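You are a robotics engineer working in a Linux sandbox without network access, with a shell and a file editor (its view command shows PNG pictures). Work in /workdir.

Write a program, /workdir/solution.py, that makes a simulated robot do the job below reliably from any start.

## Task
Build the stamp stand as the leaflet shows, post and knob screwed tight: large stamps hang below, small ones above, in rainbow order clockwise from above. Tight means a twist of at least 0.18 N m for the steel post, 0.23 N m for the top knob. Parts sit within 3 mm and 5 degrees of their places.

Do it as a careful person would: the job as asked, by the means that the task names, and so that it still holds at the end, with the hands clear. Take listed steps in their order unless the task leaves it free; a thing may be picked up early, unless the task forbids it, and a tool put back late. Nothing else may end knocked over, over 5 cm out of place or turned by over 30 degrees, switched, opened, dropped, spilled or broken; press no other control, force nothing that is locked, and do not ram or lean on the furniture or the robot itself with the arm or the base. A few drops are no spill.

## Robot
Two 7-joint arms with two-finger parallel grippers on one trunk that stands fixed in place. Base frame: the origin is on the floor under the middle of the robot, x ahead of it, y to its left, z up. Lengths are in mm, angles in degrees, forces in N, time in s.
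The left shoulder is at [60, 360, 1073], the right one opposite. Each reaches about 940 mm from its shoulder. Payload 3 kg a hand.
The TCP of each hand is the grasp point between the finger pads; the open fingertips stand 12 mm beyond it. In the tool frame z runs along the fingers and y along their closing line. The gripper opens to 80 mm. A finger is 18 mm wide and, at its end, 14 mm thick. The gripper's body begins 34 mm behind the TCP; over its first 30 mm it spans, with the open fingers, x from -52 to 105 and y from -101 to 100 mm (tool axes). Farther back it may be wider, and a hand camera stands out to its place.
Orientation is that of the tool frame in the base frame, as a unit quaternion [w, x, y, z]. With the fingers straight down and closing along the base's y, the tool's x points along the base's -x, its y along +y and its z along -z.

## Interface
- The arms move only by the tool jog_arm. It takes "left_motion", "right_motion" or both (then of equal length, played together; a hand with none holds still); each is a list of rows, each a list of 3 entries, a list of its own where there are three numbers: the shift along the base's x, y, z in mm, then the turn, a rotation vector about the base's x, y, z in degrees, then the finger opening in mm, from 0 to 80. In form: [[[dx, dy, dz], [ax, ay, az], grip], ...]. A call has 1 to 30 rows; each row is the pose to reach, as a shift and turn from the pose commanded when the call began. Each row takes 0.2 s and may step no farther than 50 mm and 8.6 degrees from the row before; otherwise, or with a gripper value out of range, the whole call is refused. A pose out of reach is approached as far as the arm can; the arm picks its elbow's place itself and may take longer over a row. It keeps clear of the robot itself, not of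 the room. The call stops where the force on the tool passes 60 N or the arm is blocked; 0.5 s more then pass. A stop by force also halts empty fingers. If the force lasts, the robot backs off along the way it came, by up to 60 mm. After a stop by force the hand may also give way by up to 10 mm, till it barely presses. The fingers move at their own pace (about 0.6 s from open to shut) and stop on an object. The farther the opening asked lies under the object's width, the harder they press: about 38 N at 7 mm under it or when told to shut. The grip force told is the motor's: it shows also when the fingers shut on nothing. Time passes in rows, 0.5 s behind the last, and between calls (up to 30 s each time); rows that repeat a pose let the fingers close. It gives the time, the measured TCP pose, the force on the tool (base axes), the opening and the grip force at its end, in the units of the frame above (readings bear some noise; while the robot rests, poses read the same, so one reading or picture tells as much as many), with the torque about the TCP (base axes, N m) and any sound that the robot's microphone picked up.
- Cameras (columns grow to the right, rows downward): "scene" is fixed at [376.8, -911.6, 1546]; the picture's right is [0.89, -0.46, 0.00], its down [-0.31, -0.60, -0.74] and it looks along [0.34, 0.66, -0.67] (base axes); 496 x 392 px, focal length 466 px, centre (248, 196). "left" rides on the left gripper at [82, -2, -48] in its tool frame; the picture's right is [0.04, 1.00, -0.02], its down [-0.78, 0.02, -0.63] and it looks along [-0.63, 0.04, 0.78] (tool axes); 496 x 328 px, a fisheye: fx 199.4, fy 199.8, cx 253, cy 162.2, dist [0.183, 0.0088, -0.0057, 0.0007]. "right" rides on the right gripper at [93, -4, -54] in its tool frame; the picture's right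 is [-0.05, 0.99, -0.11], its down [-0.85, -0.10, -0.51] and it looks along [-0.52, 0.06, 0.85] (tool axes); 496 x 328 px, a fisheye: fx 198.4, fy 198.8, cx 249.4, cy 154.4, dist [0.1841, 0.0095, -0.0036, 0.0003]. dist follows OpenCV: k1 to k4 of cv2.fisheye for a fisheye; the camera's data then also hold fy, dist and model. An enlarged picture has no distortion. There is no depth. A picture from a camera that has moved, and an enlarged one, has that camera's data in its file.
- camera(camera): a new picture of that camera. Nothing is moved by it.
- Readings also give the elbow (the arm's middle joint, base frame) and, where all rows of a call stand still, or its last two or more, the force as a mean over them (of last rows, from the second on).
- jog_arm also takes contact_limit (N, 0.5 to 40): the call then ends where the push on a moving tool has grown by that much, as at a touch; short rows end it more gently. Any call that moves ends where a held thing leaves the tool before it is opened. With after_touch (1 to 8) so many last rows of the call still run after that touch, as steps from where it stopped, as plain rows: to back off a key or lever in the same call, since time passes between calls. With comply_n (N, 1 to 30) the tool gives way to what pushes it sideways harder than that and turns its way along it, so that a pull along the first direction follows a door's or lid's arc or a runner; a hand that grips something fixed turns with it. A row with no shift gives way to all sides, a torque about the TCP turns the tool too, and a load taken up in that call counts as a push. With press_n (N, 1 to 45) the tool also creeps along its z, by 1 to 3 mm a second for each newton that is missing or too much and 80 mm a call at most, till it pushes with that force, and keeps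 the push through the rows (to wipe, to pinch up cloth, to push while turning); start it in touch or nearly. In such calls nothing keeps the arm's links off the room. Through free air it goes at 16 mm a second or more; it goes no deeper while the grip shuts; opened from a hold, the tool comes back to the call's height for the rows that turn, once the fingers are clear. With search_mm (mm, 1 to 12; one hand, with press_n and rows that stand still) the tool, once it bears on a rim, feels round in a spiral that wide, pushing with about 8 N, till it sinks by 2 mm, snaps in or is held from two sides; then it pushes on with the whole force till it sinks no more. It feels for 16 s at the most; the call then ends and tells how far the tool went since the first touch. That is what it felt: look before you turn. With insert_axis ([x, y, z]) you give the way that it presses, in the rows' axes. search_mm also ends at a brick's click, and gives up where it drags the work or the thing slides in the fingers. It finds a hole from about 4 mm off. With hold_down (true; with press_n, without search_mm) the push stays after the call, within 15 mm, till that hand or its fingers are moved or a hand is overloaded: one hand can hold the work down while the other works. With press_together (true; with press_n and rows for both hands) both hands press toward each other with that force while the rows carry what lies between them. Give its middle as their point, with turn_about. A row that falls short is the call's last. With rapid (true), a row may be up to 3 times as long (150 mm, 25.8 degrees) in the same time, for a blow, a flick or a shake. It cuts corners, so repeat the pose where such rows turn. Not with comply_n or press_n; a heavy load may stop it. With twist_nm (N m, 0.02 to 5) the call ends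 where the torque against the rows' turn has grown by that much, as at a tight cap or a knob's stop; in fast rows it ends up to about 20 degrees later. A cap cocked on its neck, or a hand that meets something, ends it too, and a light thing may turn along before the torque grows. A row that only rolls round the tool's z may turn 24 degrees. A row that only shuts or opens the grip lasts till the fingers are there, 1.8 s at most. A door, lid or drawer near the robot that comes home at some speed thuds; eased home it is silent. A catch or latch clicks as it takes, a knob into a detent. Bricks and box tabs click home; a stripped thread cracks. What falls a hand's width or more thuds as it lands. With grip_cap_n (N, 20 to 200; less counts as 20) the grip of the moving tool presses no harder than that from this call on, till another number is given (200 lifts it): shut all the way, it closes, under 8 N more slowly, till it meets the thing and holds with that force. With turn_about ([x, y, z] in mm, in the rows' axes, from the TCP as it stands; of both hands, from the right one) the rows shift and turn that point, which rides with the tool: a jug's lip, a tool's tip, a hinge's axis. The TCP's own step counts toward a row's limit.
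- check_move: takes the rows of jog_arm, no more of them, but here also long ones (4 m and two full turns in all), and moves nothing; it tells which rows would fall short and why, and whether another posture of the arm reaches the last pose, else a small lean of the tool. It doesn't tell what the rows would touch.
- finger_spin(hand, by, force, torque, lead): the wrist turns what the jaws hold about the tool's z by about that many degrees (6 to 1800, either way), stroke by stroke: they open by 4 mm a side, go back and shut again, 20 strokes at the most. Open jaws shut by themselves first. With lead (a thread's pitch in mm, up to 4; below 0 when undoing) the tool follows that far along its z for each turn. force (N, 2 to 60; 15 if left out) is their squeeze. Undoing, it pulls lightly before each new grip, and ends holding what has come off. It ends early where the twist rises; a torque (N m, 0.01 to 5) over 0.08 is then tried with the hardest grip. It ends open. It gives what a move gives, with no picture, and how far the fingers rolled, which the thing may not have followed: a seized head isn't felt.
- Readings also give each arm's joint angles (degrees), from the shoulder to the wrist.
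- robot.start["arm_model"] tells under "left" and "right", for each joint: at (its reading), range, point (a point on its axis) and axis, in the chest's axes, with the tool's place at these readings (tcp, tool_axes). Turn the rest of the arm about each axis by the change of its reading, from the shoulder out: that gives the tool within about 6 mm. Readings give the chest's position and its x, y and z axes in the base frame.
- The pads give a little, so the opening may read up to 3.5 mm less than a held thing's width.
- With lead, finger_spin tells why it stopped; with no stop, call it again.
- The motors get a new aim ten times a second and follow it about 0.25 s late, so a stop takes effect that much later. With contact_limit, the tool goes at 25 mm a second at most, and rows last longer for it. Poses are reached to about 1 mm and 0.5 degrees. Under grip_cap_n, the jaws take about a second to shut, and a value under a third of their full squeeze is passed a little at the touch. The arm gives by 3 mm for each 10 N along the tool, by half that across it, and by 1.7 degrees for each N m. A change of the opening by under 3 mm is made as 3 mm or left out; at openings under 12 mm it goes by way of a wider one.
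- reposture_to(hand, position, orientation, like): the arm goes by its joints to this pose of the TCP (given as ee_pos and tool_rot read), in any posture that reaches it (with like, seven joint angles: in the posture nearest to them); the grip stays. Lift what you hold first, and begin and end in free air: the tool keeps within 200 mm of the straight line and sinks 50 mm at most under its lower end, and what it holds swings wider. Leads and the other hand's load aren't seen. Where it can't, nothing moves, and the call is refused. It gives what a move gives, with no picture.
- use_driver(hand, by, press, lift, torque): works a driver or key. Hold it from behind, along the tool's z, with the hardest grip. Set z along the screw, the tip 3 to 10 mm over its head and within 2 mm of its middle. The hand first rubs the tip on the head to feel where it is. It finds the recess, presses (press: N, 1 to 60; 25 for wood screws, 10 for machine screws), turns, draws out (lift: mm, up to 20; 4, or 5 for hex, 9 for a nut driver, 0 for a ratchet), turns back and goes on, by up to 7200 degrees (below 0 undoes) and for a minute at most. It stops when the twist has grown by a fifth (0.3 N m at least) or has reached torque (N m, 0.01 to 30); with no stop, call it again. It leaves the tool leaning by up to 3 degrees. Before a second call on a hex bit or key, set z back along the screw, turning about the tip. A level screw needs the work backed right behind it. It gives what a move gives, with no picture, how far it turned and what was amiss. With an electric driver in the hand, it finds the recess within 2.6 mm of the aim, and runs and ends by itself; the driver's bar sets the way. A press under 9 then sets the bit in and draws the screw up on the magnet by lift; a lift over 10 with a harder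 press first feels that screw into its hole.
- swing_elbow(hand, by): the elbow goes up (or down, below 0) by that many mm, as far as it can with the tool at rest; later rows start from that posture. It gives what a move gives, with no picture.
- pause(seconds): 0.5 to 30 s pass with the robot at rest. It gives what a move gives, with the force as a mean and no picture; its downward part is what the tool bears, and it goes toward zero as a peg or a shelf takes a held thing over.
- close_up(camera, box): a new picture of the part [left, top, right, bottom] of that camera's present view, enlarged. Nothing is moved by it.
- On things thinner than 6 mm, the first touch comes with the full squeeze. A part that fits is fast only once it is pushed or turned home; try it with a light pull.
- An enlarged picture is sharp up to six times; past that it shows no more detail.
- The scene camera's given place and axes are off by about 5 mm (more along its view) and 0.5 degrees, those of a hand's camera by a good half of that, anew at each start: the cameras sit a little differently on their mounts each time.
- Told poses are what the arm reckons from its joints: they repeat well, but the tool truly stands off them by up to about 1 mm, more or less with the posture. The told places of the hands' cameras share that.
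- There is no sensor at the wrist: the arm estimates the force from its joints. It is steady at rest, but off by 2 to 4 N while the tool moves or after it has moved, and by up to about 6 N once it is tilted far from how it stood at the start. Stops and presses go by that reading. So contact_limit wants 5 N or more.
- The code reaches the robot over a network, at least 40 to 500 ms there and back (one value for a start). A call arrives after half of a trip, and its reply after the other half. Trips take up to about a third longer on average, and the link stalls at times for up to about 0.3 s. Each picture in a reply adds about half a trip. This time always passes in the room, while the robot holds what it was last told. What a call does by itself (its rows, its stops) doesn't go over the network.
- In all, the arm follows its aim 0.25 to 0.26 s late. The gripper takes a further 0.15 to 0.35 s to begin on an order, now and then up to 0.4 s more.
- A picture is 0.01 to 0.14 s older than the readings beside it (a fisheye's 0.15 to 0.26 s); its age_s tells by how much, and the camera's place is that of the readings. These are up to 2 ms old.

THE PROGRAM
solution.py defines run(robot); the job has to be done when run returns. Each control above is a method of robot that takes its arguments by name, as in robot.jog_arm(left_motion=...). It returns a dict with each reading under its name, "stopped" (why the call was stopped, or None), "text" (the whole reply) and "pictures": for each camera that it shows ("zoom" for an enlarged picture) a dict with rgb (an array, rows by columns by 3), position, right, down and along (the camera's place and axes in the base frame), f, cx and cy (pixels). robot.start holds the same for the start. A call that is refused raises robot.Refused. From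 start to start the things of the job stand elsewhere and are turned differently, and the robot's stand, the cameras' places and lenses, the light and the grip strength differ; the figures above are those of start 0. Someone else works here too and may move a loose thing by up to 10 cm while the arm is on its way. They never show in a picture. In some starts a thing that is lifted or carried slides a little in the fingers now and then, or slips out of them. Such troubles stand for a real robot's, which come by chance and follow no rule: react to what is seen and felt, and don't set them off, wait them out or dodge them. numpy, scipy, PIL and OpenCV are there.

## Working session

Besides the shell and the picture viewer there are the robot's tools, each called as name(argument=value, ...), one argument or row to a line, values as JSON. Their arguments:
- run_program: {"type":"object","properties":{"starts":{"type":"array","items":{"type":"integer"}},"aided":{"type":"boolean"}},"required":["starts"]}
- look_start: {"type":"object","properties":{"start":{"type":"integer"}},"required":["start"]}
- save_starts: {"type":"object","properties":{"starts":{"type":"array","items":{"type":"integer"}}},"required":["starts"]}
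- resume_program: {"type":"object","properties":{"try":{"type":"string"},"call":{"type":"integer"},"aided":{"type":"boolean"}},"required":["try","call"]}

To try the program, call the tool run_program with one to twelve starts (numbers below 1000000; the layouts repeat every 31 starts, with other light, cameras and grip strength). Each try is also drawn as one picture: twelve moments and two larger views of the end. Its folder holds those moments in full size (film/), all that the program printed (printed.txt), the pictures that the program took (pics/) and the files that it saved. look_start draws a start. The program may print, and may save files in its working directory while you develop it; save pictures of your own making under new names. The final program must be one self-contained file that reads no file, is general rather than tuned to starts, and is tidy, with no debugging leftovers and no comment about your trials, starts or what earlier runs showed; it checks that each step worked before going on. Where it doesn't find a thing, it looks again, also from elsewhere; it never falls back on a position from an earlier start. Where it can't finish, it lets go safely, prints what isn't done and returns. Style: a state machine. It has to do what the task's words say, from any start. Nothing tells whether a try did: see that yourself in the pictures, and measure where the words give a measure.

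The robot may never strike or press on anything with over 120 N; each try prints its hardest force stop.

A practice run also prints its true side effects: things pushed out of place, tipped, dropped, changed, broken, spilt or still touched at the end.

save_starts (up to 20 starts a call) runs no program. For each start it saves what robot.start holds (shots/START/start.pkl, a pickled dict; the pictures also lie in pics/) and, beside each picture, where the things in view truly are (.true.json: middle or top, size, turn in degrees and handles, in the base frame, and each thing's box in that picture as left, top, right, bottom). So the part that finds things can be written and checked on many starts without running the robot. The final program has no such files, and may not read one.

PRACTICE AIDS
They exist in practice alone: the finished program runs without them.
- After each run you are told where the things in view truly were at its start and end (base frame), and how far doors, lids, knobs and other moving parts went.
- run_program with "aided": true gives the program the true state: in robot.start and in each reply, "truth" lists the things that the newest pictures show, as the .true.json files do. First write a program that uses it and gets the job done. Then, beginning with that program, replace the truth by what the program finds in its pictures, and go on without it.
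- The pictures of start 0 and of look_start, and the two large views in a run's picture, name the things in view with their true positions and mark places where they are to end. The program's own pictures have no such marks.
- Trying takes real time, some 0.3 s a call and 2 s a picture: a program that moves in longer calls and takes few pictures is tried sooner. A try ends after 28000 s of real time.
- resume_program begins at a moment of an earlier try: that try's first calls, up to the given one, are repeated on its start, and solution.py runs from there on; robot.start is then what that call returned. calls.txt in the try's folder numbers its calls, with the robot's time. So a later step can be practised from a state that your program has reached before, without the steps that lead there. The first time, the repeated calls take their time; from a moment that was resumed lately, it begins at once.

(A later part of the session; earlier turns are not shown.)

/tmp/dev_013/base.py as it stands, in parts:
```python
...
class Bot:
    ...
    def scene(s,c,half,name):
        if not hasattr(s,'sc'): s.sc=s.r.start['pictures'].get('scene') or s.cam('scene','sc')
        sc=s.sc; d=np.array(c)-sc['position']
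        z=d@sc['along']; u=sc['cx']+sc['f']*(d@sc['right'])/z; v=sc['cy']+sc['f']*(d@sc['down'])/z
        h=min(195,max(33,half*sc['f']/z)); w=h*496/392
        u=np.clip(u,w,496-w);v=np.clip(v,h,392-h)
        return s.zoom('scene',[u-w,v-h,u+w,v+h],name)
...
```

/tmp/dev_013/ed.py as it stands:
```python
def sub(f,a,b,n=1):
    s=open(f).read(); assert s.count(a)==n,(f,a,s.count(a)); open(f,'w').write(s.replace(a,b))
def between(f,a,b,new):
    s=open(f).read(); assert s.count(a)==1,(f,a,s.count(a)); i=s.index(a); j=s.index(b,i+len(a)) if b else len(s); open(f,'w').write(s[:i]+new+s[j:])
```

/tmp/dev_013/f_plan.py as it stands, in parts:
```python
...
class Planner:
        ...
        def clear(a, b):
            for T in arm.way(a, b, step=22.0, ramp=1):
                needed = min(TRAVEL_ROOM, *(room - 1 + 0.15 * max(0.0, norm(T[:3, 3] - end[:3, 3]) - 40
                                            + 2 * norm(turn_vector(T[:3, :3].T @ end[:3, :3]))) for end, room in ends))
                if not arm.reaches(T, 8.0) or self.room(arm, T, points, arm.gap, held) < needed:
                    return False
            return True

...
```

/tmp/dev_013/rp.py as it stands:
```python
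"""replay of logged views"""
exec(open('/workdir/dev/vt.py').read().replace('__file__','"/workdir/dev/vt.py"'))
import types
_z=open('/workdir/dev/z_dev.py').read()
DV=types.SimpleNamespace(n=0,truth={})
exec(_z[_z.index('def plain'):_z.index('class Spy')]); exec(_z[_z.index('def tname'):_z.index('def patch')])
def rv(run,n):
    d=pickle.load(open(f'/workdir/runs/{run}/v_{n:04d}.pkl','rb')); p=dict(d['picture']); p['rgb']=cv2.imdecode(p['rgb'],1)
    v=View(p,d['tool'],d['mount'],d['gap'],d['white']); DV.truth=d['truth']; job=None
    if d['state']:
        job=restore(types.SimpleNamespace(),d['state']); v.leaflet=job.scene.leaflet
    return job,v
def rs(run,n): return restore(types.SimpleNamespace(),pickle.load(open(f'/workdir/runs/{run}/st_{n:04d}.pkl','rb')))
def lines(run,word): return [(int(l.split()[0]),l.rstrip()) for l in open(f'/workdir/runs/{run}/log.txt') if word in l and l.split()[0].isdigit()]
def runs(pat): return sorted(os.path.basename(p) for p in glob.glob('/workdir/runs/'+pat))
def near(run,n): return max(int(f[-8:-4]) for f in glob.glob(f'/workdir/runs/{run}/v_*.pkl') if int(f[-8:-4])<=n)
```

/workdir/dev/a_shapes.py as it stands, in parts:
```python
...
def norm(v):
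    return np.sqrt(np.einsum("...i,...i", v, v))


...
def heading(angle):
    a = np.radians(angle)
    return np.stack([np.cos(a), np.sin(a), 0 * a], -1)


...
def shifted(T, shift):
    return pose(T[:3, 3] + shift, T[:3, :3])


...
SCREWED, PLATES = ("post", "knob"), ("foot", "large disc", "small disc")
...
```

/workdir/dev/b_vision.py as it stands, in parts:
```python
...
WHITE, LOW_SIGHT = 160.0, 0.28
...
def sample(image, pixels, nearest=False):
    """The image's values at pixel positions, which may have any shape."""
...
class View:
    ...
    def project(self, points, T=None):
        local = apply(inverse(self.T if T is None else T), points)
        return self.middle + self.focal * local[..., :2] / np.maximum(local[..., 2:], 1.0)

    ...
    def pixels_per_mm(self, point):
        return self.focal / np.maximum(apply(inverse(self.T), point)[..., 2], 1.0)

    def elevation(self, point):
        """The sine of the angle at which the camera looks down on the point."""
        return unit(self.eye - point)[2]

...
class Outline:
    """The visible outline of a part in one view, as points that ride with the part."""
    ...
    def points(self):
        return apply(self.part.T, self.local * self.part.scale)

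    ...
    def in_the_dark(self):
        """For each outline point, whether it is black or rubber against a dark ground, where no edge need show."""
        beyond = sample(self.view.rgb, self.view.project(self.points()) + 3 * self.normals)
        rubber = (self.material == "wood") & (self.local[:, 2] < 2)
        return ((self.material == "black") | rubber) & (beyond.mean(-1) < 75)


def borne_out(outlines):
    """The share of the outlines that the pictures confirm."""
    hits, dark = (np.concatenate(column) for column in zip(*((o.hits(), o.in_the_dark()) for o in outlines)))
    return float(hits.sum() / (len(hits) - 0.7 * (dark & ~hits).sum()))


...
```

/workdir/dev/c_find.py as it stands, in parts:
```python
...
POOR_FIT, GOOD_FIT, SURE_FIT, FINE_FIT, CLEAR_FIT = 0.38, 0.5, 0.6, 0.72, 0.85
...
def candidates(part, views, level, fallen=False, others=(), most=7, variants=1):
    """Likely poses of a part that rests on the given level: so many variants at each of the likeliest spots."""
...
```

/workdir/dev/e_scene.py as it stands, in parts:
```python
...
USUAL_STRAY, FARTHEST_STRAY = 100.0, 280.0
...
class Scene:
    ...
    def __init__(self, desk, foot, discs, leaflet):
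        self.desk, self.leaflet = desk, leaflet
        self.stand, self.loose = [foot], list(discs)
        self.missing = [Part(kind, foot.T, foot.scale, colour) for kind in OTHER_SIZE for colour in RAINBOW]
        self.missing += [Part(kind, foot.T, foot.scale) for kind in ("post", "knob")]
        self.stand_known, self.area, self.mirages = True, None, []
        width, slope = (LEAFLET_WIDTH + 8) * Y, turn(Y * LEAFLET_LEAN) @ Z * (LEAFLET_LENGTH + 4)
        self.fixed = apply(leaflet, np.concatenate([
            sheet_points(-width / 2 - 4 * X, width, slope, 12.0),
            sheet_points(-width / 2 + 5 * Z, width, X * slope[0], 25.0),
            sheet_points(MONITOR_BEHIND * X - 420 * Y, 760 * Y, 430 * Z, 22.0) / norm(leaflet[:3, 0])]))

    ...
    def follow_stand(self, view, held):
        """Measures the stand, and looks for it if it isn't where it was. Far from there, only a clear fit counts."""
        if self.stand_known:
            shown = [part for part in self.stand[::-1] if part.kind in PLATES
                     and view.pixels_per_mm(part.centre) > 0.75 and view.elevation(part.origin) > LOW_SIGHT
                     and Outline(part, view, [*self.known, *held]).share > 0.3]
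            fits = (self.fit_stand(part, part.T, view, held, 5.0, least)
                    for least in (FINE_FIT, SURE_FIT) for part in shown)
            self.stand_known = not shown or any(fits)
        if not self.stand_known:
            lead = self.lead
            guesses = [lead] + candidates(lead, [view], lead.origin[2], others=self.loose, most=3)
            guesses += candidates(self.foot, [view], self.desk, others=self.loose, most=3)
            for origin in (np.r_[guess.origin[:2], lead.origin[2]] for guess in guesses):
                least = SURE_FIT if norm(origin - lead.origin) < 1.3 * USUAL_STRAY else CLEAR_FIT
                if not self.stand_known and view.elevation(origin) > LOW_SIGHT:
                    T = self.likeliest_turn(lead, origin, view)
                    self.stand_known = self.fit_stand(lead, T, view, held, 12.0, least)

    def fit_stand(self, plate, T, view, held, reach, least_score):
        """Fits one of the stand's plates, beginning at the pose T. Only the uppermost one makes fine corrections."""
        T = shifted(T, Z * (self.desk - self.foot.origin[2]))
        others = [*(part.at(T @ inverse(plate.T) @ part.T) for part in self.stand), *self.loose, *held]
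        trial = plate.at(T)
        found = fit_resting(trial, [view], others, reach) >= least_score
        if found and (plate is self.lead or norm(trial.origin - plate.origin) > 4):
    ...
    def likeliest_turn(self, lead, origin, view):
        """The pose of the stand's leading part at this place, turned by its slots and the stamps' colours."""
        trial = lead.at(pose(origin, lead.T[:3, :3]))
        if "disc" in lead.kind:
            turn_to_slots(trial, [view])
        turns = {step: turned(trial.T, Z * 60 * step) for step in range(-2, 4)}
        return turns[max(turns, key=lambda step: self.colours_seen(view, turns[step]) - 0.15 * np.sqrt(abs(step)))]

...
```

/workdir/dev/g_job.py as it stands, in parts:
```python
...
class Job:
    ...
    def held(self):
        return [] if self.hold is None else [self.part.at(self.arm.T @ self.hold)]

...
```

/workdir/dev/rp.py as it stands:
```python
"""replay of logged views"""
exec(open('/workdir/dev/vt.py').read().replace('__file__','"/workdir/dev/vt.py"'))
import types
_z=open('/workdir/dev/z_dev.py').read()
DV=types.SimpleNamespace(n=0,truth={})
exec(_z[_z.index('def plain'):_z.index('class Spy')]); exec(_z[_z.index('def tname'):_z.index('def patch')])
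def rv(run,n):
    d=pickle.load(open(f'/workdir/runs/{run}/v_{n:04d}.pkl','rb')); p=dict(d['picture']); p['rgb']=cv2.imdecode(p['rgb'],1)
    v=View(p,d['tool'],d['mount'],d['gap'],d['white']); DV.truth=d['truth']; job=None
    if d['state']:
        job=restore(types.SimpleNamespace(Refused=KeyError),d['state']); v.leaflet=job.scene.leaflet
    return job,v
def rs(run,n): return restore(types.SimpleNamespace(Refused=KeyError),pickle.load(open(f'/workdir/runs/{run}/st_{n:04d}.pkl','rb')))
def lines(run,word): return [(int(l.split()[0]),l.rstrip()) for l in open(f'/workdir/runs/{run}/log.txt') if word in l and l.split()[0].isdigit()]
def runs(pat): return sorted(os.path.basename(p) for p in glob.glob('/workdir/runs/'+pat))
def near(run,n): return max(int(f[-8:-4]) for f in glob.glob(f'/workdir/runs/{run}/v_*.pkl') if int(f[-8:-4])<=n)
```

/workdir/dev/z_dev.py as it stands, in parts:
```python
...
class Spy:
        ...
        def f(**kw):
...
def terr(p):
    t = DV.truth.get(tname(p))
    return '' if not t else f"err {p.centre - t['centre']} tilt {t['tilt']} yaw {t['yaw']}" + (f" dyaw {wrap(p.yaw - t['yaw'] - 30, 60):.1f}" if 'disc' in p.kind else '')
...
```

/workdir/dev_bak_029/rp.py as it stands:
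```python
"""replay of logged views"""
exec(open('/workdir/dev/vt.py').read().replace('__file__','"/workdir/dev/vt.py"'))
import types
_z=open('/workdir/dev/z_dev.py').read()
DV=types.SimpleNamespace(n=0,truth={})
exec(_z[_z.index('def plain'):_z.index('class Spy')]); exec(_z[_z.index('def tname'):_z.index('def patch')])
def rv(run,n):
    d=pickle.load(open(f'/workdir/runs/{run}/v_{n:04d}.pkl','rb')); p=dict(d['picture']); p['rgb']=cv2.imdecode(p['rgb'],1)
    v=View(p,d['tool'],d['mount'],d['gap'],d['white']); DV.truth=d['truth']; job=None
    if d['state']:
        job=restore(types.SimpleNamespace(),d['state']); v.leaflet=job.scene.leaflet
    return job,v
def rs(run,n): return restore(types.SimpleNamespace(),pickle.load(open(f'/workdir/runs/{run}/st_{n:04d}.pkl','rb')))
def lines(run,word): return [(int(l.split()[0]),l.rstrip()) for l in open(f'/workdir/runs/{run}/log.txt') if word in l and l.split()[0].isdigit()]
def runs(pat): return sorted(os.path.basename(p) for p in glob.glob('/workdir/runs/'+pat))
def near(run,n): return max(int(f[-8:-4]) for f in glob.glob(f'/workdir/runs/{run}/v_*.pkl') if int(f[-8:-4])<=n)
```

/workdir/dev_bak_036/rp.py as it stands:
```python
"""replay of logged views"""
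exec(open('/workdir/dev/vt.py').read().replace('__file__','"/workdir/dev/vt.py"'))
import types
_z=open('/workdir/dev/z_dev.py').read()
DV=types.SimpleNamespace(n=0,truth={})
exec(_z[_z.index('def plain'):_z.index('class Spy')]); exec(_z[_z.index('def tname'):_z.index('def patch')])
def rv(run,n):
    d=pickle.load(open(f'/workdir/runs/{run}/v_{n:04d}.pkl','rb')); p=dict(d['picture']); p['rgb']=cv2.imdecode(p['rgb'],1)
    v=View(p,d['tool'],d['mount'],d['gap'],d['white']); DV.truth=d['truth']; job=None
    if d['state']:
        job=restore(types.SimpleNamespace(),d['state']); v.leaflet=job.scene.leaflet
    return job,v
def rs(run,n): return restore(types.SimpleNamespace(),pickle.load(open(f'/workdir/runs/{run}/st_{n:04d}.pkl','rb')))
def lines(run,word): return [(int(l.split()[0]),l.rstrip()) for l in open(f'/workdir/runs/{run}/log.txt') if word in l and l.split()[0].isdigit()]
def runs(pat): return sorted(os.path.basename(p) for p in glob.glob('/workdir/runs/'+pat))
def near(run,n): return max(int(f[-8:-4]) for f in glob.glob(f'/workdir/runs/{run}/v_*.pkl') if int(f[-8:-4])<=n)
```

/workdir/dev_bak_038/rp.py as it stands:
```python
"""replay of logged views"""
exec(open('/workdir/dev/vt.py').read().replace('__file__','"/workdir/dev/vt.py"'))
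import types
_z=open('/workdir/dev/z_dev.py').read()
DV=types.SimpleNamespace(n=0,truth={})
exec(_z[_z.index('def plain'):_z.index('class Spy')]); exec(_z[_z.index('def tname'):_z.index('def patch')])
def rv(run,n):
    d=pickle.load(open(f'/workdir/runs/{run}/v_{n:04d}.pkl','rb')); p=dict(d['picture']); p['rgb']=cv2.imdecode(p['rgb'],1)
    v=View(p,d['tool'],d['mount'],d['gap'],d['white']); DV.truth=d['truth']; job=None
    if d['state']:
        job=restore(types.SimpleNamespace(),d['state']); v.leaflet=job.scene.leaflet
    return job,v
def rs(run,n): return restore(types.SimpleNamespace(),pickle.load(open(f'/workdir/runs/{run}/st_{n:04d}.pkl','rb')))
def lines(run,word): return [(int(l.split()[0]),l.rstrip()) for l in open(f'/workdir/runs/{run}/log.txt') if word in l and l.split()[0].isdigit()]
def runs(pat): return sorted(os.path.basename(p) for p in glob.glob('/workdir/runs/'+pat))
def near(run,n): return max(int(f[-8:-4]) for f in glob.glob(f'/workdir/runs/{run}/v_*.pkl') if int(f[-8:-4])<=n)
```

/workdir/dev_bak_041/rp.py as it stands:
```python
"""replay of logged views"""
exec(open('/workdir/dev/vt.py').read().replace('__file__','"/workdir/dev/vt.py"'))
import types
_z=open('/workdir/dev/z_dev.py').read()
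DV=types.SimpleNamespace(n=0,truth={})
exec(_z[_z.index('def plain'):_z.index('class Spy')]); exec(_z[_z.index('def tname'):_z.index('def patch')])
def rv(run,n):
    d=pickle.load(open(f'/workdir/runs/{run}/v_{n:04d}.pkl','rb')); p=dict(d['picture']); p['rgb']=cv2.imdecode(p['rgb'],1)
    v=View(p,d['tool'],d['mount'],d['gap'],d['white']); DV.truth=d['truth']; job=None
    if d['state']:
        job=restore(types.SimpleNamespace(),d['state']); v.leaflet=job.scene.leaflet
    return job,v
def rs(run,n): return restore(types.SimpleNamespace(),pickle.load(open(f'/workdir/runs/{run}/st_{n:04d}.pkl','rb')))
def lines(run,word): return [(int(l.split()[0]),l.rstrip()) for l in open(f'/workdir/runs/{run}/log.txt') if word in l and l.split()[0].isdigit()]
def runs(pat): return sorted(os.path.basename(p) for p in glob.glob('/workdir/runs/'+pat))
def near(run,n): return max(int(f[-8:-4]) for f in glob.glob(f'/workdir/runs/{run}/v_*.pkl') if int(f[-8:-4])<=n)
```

View /tmp/m.png

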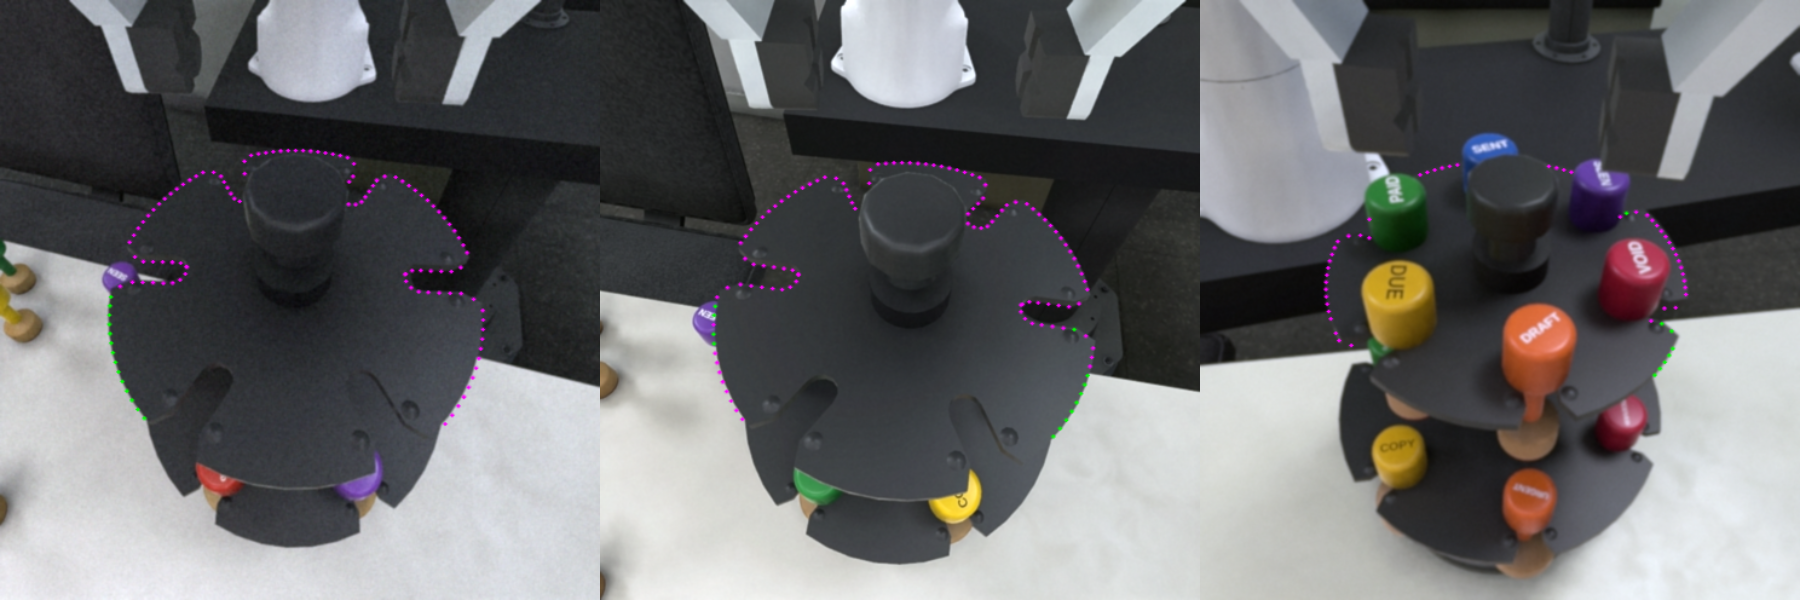

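```bash
cd /workdir/dev && cp -r /workdir/dev /workdir/dev_bak_043 && cat > /tmp/e.py <<'E'
from ed import sub
sub('b_vision.py','''        return ((self.material == "black") | rubber) & (beyond.mean(-1) < 75)
''','''        return ((self.material == "black") | rubber) & (beyond.mean(-1) < 75)

    def blends_in(self):
        """Whether a black part may well be there, but mostly against a ground too dark to tell."""
        inset = 3 * self.view.pixels_per_mm(self.part.centre) * self.normals
        within = sample(self.view.rgb, self.view.project(self.points()) - inset)
        return self.in_the_dark().mean() > 0.5 and (within.min(-1) > 115).mean() < 0.04
''')
sub('e_scene.py','''            shown = [part for part in self.stand[::-1] if part.kind in PLATES
                     and view.pixels_per_mm(part.centre) > 0.75 and view.elevation(part.origin) > LOW_SIGHT
                     and Outline(part, view, [*self.known, *held]).share > 0.3]
            fits = (self.fit_stand(part, part.T, view, held, 5.0, least)
                    for least in (FINE_FIT, SURE_FIT) for part in shown)
            self.stand_known = not shown or any(fits)
''','''            outlines = [Outline(part, view, [*self.known, *held]) for part in self.stand[::-1] if part.kind in PLATES
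                        and view.pixels_per_mm(part.centre) > 0.75 and view.elevation(part.origin) > LOW_SIGHT]
            shown = [outline for outline in outlines if outline.share > 0.3]
            no_telling = (all(outline.blends_in() for outline in shown)
                          or any(norm(view.eye - eye) < 30 for eye in self.blind_spots))
            fits = (self.fit_stand(outline.part, outline.part.T, view, held, 5.0, least)
                    for least in (FINE_FIT, SURE_FIT) for outline in shown)
            self.stand_known = any(fits) or no_telling
            self.blind_spots += [view.eye] * (not self.stand_known)
''')
sub('e_scene.py','''        self.stand_known, self.area, self.mirages = True, None, []
''','''        self.stand_known, self.area, self.mirages, self.blind_spots = True, None, [], []
''')
E
PYTHONPATH=. python3 /tmp/e.py; sed -n 1,107p z_dev.py
```

```text
# ================================================================ DEV LOGGING (not in the final file)
import pickle, time, traceback, types, base64, io
np.set_printoptions(precision=1, suppress=True, linewidth=200)
LOG = open('log.txt', 'w'); DV = types.SimpleNamespace(fit=0, n=0, t=0.0, truth={}, job=None, pic=0, depth=0)
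def log(*a): print('%4d %5.0f' % (DV.n, DV.t), *a, file=LOG, flush=True)
def plain(job):
    sc = job.scene; ps = sc.stand + sc.loose + sc.missing
    if job.part is not None and job.part not in ps: ps = ps + [job.part]
    ix = lambda L: [ps.index(p) for p in L]
    return dict(parts=[dict(p.__dict__) for p in ps], groups={k: ix(getattr(sc, k)) for k in ('stand', 'loose', 'missing')},
                scene={k: v for k, v in sc.__dict__.items() if k not in ('stand', 'loose', 'missing', 'mirages')}, tight=ix(job.tight),
                arms=[dict(mount=a.mount, white=a.white, opening=a.opening, lens=a.lens) for a in job.arms], arm=job.arms.index(job.arm),
                readings={k: v for k, v in job.arm.readings.items() if k not in ('pictures', 'truth')}, hold=job.hold, relay=job.relay, more=dict(wound=job.wound, inspected=job.inspected, spin=job.spin),
                part=None if job.part is None else ps.index(job.part), n=DV.n)
def restore(robot, d):
    robot.start = dict(d['readings'], pictures={h: a['lens'] for h, a in zip(HANDS, d['arms'])})
    job = Job(robot); ps = []
    for e in d['parts']:
        ps.append(Part(e['kind'], e['T'], e['scale'], e['colour'])); ps[-1].__dict__.update(e, hues=ps[-1].hues)
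    sc = job.scene = Scene(d['scene']['desk'], ps[0], [], d['scene']['leaflet']); sc.__dict__.update(d['scene'])
    for k, v in d['groups'].items(): setattr(sc, k, [ps[i] for i in v])
    for a, e in zip(job.arms, d['arms']): a.__dict__.update(e); job.measures[a] = (sc.desk, ps[0].scale)
    job.planner = Planner(sc, job.arms); job.tight = {ps[i] for i in d['tight']}; job.arm = job.arms[d['arm']]
    job.hold, job.relay, job.part = d['hold'], d['relay'], None if d['part'] is None else ps[d['part']]; DV.n = d['n']; job.__dict__.update(d.get('more', {}))
    return job
class Spy:
    def __init__(s, robot): s.r = robot; s.start = robot.start; s.Refused = robot.Refused
    def __getattr__(s, name):
        def f(**kw):
            DV.n += 1; r = getattr(s.r, name)(**kw); DV.t = r.get('time', DV.t)
            for t in r.get('truth') or []: DV.truth[t['name']] = t
            h = 'left' if 'left_motion' in kw else kw.get('hand', 'right')
            if name == 'check_move' and 'every row' not in r['text']: log('   CHECK', r['text'][:400].replace('\n', ' '), DV.job.arm.readings[h + '_joint angles'])
            if name in ('jog_arm', 'reposture_to'):
                o = {k: v for k, v in kw.items() if 'motion' not in k}
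                extra = [l for l in r['text'].split('\n') if not l.startswith(('time', 'left', 'right', 'chest', 'stopped'))]
                log('    .' if not (r['stopped'] or extra) else '    !', h[0], len(kw.get(h + '_motion', [])), *o.items(), r[h + '_ee_pos'], 'F', r[h + '_ft_force'], 'Mz', r[h + '_moment'][2], 'gap', r[h + '_finger_gap'], r[h + '_grasp_force'], 'q', np.round(r[h + '_joint angles']).astype(int), (r['stopped'] or '')[:90], ' '.join(extra)[:250])
            if name == 'close_up': DV.last = r['pictures']['zoom']
            return r
        return f
def tname(p): return {'foot': 'stamp stand foot', 'post': 'steel post', 'knob': 'top knob'}.get(p.kind, str(p).replace(' disc', ' slotted disc'))
def terr(p):
    t = DV.truth.get(tname(p))
    return '' if not t else f"err {p.centre - t['centre']} tilt {t['tilt']} yaw {t['yaw']}" + (f" dyaw {wrap(p.yaw - t['yaw'] - 30, 60):.1f}" if 'disc' in p.kind else '')
def patch(owner, name, after=None, before=None):
    old = getattr(owner, name) if owner else globals()[name]
    def new(*a, **k):
        if before: before(*a, **k)
        t = time.process_time(); r = old(*a, **k); DV.cpu = time.process_time() - t
        if after: after(r, *a, **k)
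        return r
    new.__name__ = name
    setattr(owner, name, new) if owner else globals().__setitem__(name, new)
def state(name):
    old = getattr(Job, name)
    def new(job):
        if name in ('choose', 'deliver', 'screw', 'recover') and job.scene: pickle.dump(plain(job), open(f'st_{DV.n:04d}.pkl', 'wb'))
        log(name.upper(), job.part, job.arm.hand)
        if DV.n > STOP_CALL or DV.t > STOP_TIME or (name == 'choose' and job.hold is None and len(job.scene.stand) >= STOP_STAND and job.scene.stand[-1].kind not in SCREWED): return None
        try: return old(job)
        except Exception as e: log('  TROUBLE', repr(e), '' if isinstance(e, Trouble) else 'CRASH' + traceback.format_exc()); raise
    new.__name__ = name; setattr(Job, name, new)
for _n in 'survey calibrate take_stock search sort_out choose fetch deliver set_down mount hang check adjust realign screw run_down tighten bed_in let_go move_stand remeasure inspect recover finish'.split(): state(_n)
def _look(view, arm, *a, **k):
    job = DV.job; DV.pic = DV.n
    p = dict(DV.last); p['rgb'] = cv2.imencode('.png', np.ascontiguousarray(p['rgb']))[1]
    d = plain(job) if job.scene else None
    if d:
        for e in d['arms']: e['lens'] = {**e['lens'], 'rgb': None}
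    pickle.dump(dict(picture=p, tool=view.tool, mount=view.mount, gap=view.gap, white=arm.white, state=d, truth=dict(DV.truth)), open(f'v_{DV.n:04d}.pkl', 'wb'))
patch(Arm, 'look', _look)
patch(Scene, 'fit_stand', lambda r, sc, lead, T, view, *a: log('  stand', lead, r, '%.2f' % DV.fit, 'el %.2f' % unit(view.T[:3, 3] - lead.origin)[2], 'moved', lead.origin - T[:3, 3], '%.1f' % wrap(lead.yaw - bearing(T[:3, 0])), terr(lead)))
patch(Scene, 'follow_lower_tier', lambda r, sc, v: log('  lower', '%.1f' % sc.off_place(sc.lead)[1], terr(sc.mounted('large disc'))))
patch(None, 'fit', lambda r, *a, **k: setattr(DV, 'fit', r))
patch(None, 'fit_mount', lambda r, p, vs, *a: log('  calib', p, '%.2f scale %.4f' % (r, p.scale), p.origin, terr(p)))
patch(None, 'measure_hold', lambda r, p, hold, view, *a: log('  hold', p, '%.2f' % DV.fit, 'tcp shift', apply(r @ inverse(hold), 0 * Z), 'rot', turn_vector(r[:3, :3] @ hold[:3, :3].T), terr(p.at(view.tool @ r))))
def _on(r, sc, p, *a):
    sh, ang = sc.off_place(p); pl = sc.place_of(p); s = ''
    c = DV.truth.get(tname(sc.mounted(CARRIER[p.kind][0]))); t = DV.truth.get(tname(p))
    if c and t and p.colour:
        d = np.subtract(t['centre'], c['centre']); rr = norm(d[:2]); s = 'TRUE r %+.1f t %+.1f' % (rr - (sc.mounted(CARRIER[p.kind][0]).radius - SEAT_DEPTH * p.scale), rr * np.radians(wrap(bearing(d) - c['yaw'] - 30, 60)))
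    log('  placed', p, r, '%.2f' % DV.fit, 'off', sh @ pl[:3, :3], '%.1f' % ang, s, terr(p))
patch(Scene, 'find_on_stand', _on)
patch(Scene, 'put', None, lambda sc, p, g=None: (g is sc.missing or p in sc.missing and sc.area is not None) and log('  LOST' if g is sc.missing else '  FOUND', p, '%.2f' % DV.fit, p.only_seen_from is not None, p.origin, p.axis, terr(p)))
patch(Planner, 'next_move', lambda r, pl, g: log('  plan turn', r[0], r[1] and (str(r[1].part), r[1].arm.hand, r[1].tilt, round(r[1].arm.roll(r[1].T)), round(r[1].cost, 1)), 'cpu %.1f' % DV.cpu))
def _stroke(r, job, *a, **k):
    s = ''
    if DV.truth and TRUTH_LOOKS:
        job.arm.robot.camera(camera=job.arm.hand); s = [(n.split()[0][:2], DV.truth[n]['centre'], DV.truth[n]['yaw']) for n in ('stamp stand foot', 'large slotted disc', 'steel post', 'small slotted disc') if n in DV.truth]
    log('  stroke', np.round(a), k, '-> %.0f' % r[0], r[1], s)
patch(Job, 'stroke', _stroke)
patch(Job, 'confirm', lambda r, job, p: log('  confirmed', p, p in job.scene.loose, terr(p)))
patch(Job, 'line_up', lambda r, job, *a: log('  way', r and [T[:3, 3] for T in r]))
STOP_CALL, STOP_STAND, TRUTH_LOOKS, RESUME, FIRST = 2500, 99, False, None, 'choose'
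STOP_TIME = 1300
def run(robot):
    spy = Spy(robot)
    for t in robot.start.get('truth') or []: DV.truth[t['name']] = t
    try:
        if RESUME:
            job = DV.job = restore(spy, pickle.loads(base64.b64decode(RESUME))); job.survey = getattr(job, FIRST)
        else: job = DV.job = Job(spy)
        job.run()
    except Exception: log('CRASH', traceback.format_exc()); print('CRASH')
    log('END cpu %.0f' % time.process_time())
```

```bash
cd /workdir/dev && cat > /tmp/e.py <<'E'
from ed import sub
sub('e_scene.py','''        """Measures the stand, and looks for it if it isn't where it was. Far from there, only a clear fit counts."""
''','''        """Measures the stand, and looks for it if the view shows that it isn't where it was."""
''')
sub('e_scene.py','''        if not self.stand_known:
            lead = self.lead
            guesses = [lead] + candidates(lead, [view], lead.origin[2], others=self.loose, most=3)
            guesses += candidates(self.foot, [view], self.desk, others=self.loose, most=3)
            for origin in (np.r_[guess.origin[:2], lead.origin[2]] for guess in guesses):
                least = SURE_FIT if norm(origin - lead.origin) < 1.3 * USUAL_STRAY else CLEAR_FIT
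                if not self.stand_known and view.elevation(origin) > LOW_SIGHT:
                    T = self.likeliest_turn(lead, origin, view)
                    self.stand_known = self.fit_stand(lead, T, view, held, 12.0, least)
''','''        if not self.stand_known:
            self.look_for_stand(view, held)

    def look_for_stand(self, view, held):
        """Far from where the stand was, only a clear fit counts. If it hasn't moved, it was lost from a blind spot."""
        lead, before = self.lead, self.lead.origin
        guesses = [lead] + candidates(lead, [view], before[2], others=self.loose, most=3)
        guesses += candidates(self.foot, [view], self.desk, others=self.loose, most=3)
        for origin in [np.r_[guess.origin[:2], before[2]] for guess in guesses]:
            least = SURE_FIT if norm(origin - before) < 1.3 * USUAL_STRAY else CLEAR_FIT
            if not self.stand_known and view.elevation(origin) > LOW_SIGHT:
                T = self.likeliest_turn(lead, origin, view)
                self.stand_known = self.fit_stand(lead, T, view, held, 12.0, least)
        if norm(lead.origin - before) > 4:
            self.blind_spots.clear()
''')
E
PYTHONPATH=. python3 /tmp/e.py; grep -n "def origin" -A3 a_shapes.py; cat > /tmp/a.py <<'E'
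exec(open('/workdir/dev/rp.py').read())
from multiprocessing import Pool
def one(a):
    run,n=a
    job,v=rv(run,n)
    if job is None or job.scene.area is None or not job.scene.stand_known: return []
    sc=job.scene; held=job.held(); out=[]
    rng=np.random.default_rng(n)
    base=[p.T.copy() for p in sc.stand]
    for d in (0,10,30,80):
        sh=heading(rng.uniform(0,360))*d
        for p,T in zip(sc.stand,base): p.T=shifted(T,sh)
        ol=[Outline(p,v,[*sc.known,*held]) for p in sc.stand[::-1] if p.kind in PLATES and v.pixels_per_mm(p.centre)>0.75 and v.elevation(p.origin)>LOW_SIGHT]
        shown=[o for o in ol if o.share>0.3]
        if shown: out.append((run,n,d,all(o.blends_in() for o in shown)))
    return out
L=[(r,int(f[-8:-4])) for r in runs('043_*')+runs('041_*')[:4] for f in sorted(glob.glob(f'/workdir/runs/{r}/v_*.pkl'))[::5]]
print(len(L))
with Pool(6) as P: R=sum(P.map(one,L),[])
for d in (0,10,30,80):
    x=[r for r in R if r[2]==d]; print(d,len(x),sum(r[3] for r in x), collections.Counter(r[0] for r in x if r[3]))
for run,n in (('043_start51',386),('043_start51',398),('043_start20',395),('043_start53',704)):
    n=near(run,n); job,v=rv(run,n); sc=job.scene; k=sc.stand_known; sc.follow_stand(v,job.held()); print(run,n,k,sc.stand_known,terr(sc.lead))
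E
time python3 /tmp/a.py
```

```text
192:    def origin(self):
193-        return self.T[:3, 3]
194-
195-    @property
294
0 104 25 Counter({'043_start23': 4, '043_start26': 4, '043_start20': 3, '043_start51': 3, '043_start53': 3, '043_start22': 2, '043_start47': 2, '043_start54': 2, '043_start25': 1, '043_start55': 1})
10 101 16 Counter({'043_start22': 3, '043_start26': 3, '043_start47': 3, '043_start51': 3, '043_start20': 1, '043_start23': 1, '043_start53': 1, '043_start58': 1})
30 104 13 Counter({'043_start51': 3, '043_start26': 2, '043_start55': 2, '043_start20': 1, '043_start23': 1, '043_start27': 1, '043_start47': 1, '043_start53': 1, '043_start58': 1})
80 87 8 Counter({'043_start26': 2, '043_start22': 1, '043_start47': 1, '043_start51': 1, '043_start53': 1, '043_start54': 1, '043_start55': 1})
043_start51 386 True True err [0.81 0.08 0.45] tilt 0 yaw 7.0 dyaw 0.7
043_start51 398 True True err [ 0.82 -0.25  0.36] tilt 0 yaw 7.0 dyaw 0.6
043_start20 395 True True err [-0.06 -0.97  0.04] tilt 0 yaw -3.0 dyaw -0.1
043_start53 704 True True err [ 0.18  1.01 -0.12] tilt 0 yaw 84.0 dyaw -0.4
real	0m5.167s
user	0m7.997s
sys	0m1.578s
```

```bash
cd /workdir/dev && cat > /tmp/a.py <<'E'
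exec(open('/workdir/dev/rp.py').read())
from multiprocessing import Pool
def light_in(o):
    inset = 3 * o.view.pixels_per_mm(o.part.centre) * o.normals
    return sample(o.view.rgb, o.view.project(o.points()) - inset).min(-1)>115
def one(a):
    run,n=a
    job,v=rv(run,n)
    if job is None or job.scene.area is None or not job.scene.stand_known: return []
    sc=job.scene; held=job.held(); out=[]
    rng=np.random.default_rng(n)
    base=[p.T.copy() for p in sc.stand]
    for d in (0,10,30,80):
        sh=heading(rng.uniform(0,360))*d
        for p,T in zip(sc.stand,base): p.T=shifted(T,sh)
        ol=[Outline(p,v,[*sc.known,*held]) for p in sc.stand[::-1] if p.kind in PLATES and v.pixels_per_mm(p.centre)>0.75 and v.elevation(p.origin)>LOW_SIGHT]
        shown=[o for o in ol if o.share>0.3]
        if shown:
            dark=min(o.in_the_dark().mean() for o in shown)
            ol=[o for o in ol if len(o.local)]
            li=sum((light_in(o)&(o.material=='black')).sum() for o in ol); lit=sum((~o.in_the_dark()).sum() for o in ol)
            ok=any(sc.fit_stand(o.part,o.part.T,v,held,5.0,l) for l in (FINE_FIT,SURE_FIT) for o in shown)
            out.append((run,n,d,dark,li,lit,ok))
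    return out
L=[(r,int(f[-8:-4])) for r in runs('043_*')+runs('041_*')[:4] for f in sorted(glob.glob(f'/workdir/runs/{r}/v_*.pkl'))[::1]]
print(len(L))
with Pool(6) as P: R=sum(P.map(one,L),[])
pickle.dump(R,open('/tmp/R.pkl','wb'))
for d in (0,10,30,80):
    x=[r for r in R if r[2]==d]; f=[r for r in x if not r[6]]
    print(d,len(x),'fit fails',len(f),[ (t,sum(r[3]>0.5 and r[4]<=t*r[5] for r in f)) for t in (0.05,0.1,0.2,0.3)],[ (t,sum(r[3]>0.6 and r[4]<t*r[5] for r in f)) for t in (0.05,0.1,0.2,0.3)])
print([(r[0][4:],r[1],round(r[3],2),r[4],r[5]) for r in R if r[2]==0 and not r[6]][::3])
E
time python3 /tmp/a.py
```

```text
1445
0 559 fit fails 48 [(0.05, np.int64(48)), (0.1, np.int64(48)), (0.2, np.int64(48)), (0.3, np.int64(48))] [(0.05, np.int64(48)), (0.1, np.int64(48)), (0.2, np.int64(48)), (0.3, np.int64(48))]
10 552 fit fails 176 [(0.05, np.int64(19)), (0.1, np.int64(22)), (0.2, np.int64(31)), (0.3, np.int64(43))] [(0.05, np.int64(18)), (0.1, np.int64(21)), (0.2, np.int64(28)), (0.3, np.int64(39))]
30 548 fit fails 539 [(0.05, np.int64(20)), (0.1, np.int64(28)), (0.2, np.int64(49)), (0.3, np.int64(68))] [(0.05, np.int64(17)), (0.1, np.int64(22)), (0.2, np.int64(35)), (0.3, np.int64(50))]
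80 462 fit fails 461 [(0.05, np.int64(23)), (0.1, np.int64(25)), (0.2, np.int64(37)), (0.3, np.int64(50))] [(0.05, np.int64(18)), (0.1, np.int64(19)), (0.2, np.int64(27)), (0.3, np.int64(40))]
[('start20', 100, np.float64(0.8), np.int64(0), np.int64(31)), ('start20', 419, np.float64(0.83), np.int64(0), np.int64(66)), ('start20', 455, np.float64(0.83), np.int64(0), np.int64(66)), ('start20', 491, np.float64(0.83), np.int64(0), np.int64(66)), ('start22', 99, np.float64(0.78), np.int64(0), np.int64(32)), ('start23', 120, np.float64(0.83), np.int64(0), np.int64(24)), ('start27', 126, np.float64(0.83), np.int64(0), np.int64(24)), ('start51', 351, np.float64(0.68), np.int64(0), np.int64(30)), ('start51', 398, np.float64(0.79), np.int64(0), np.int64(68)), ('start51', 434, np.float64(0.79), np.int64(0), np.int64(68)), ('start51', 470, np.float64(0.79), np.int64(0), np.int64(68)), ('start53', 161, np.float64(0.78), np.int64(0), np.int64(34)), ('start53', 724, np.float64(0.9), np.int64(0), np.int64(79)), ('start53', 754, np.float64(0.89), np.int64(0), np.int64(77)), ('start53', 784, np.float64(0.89), np.int64(0), np.int64(77)), ('start55', 117, np.float64(0.81), np.int64(0), np.int64(24))]
real	1m23.463s
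user	2m37.746s
sys	0m6.887s
```

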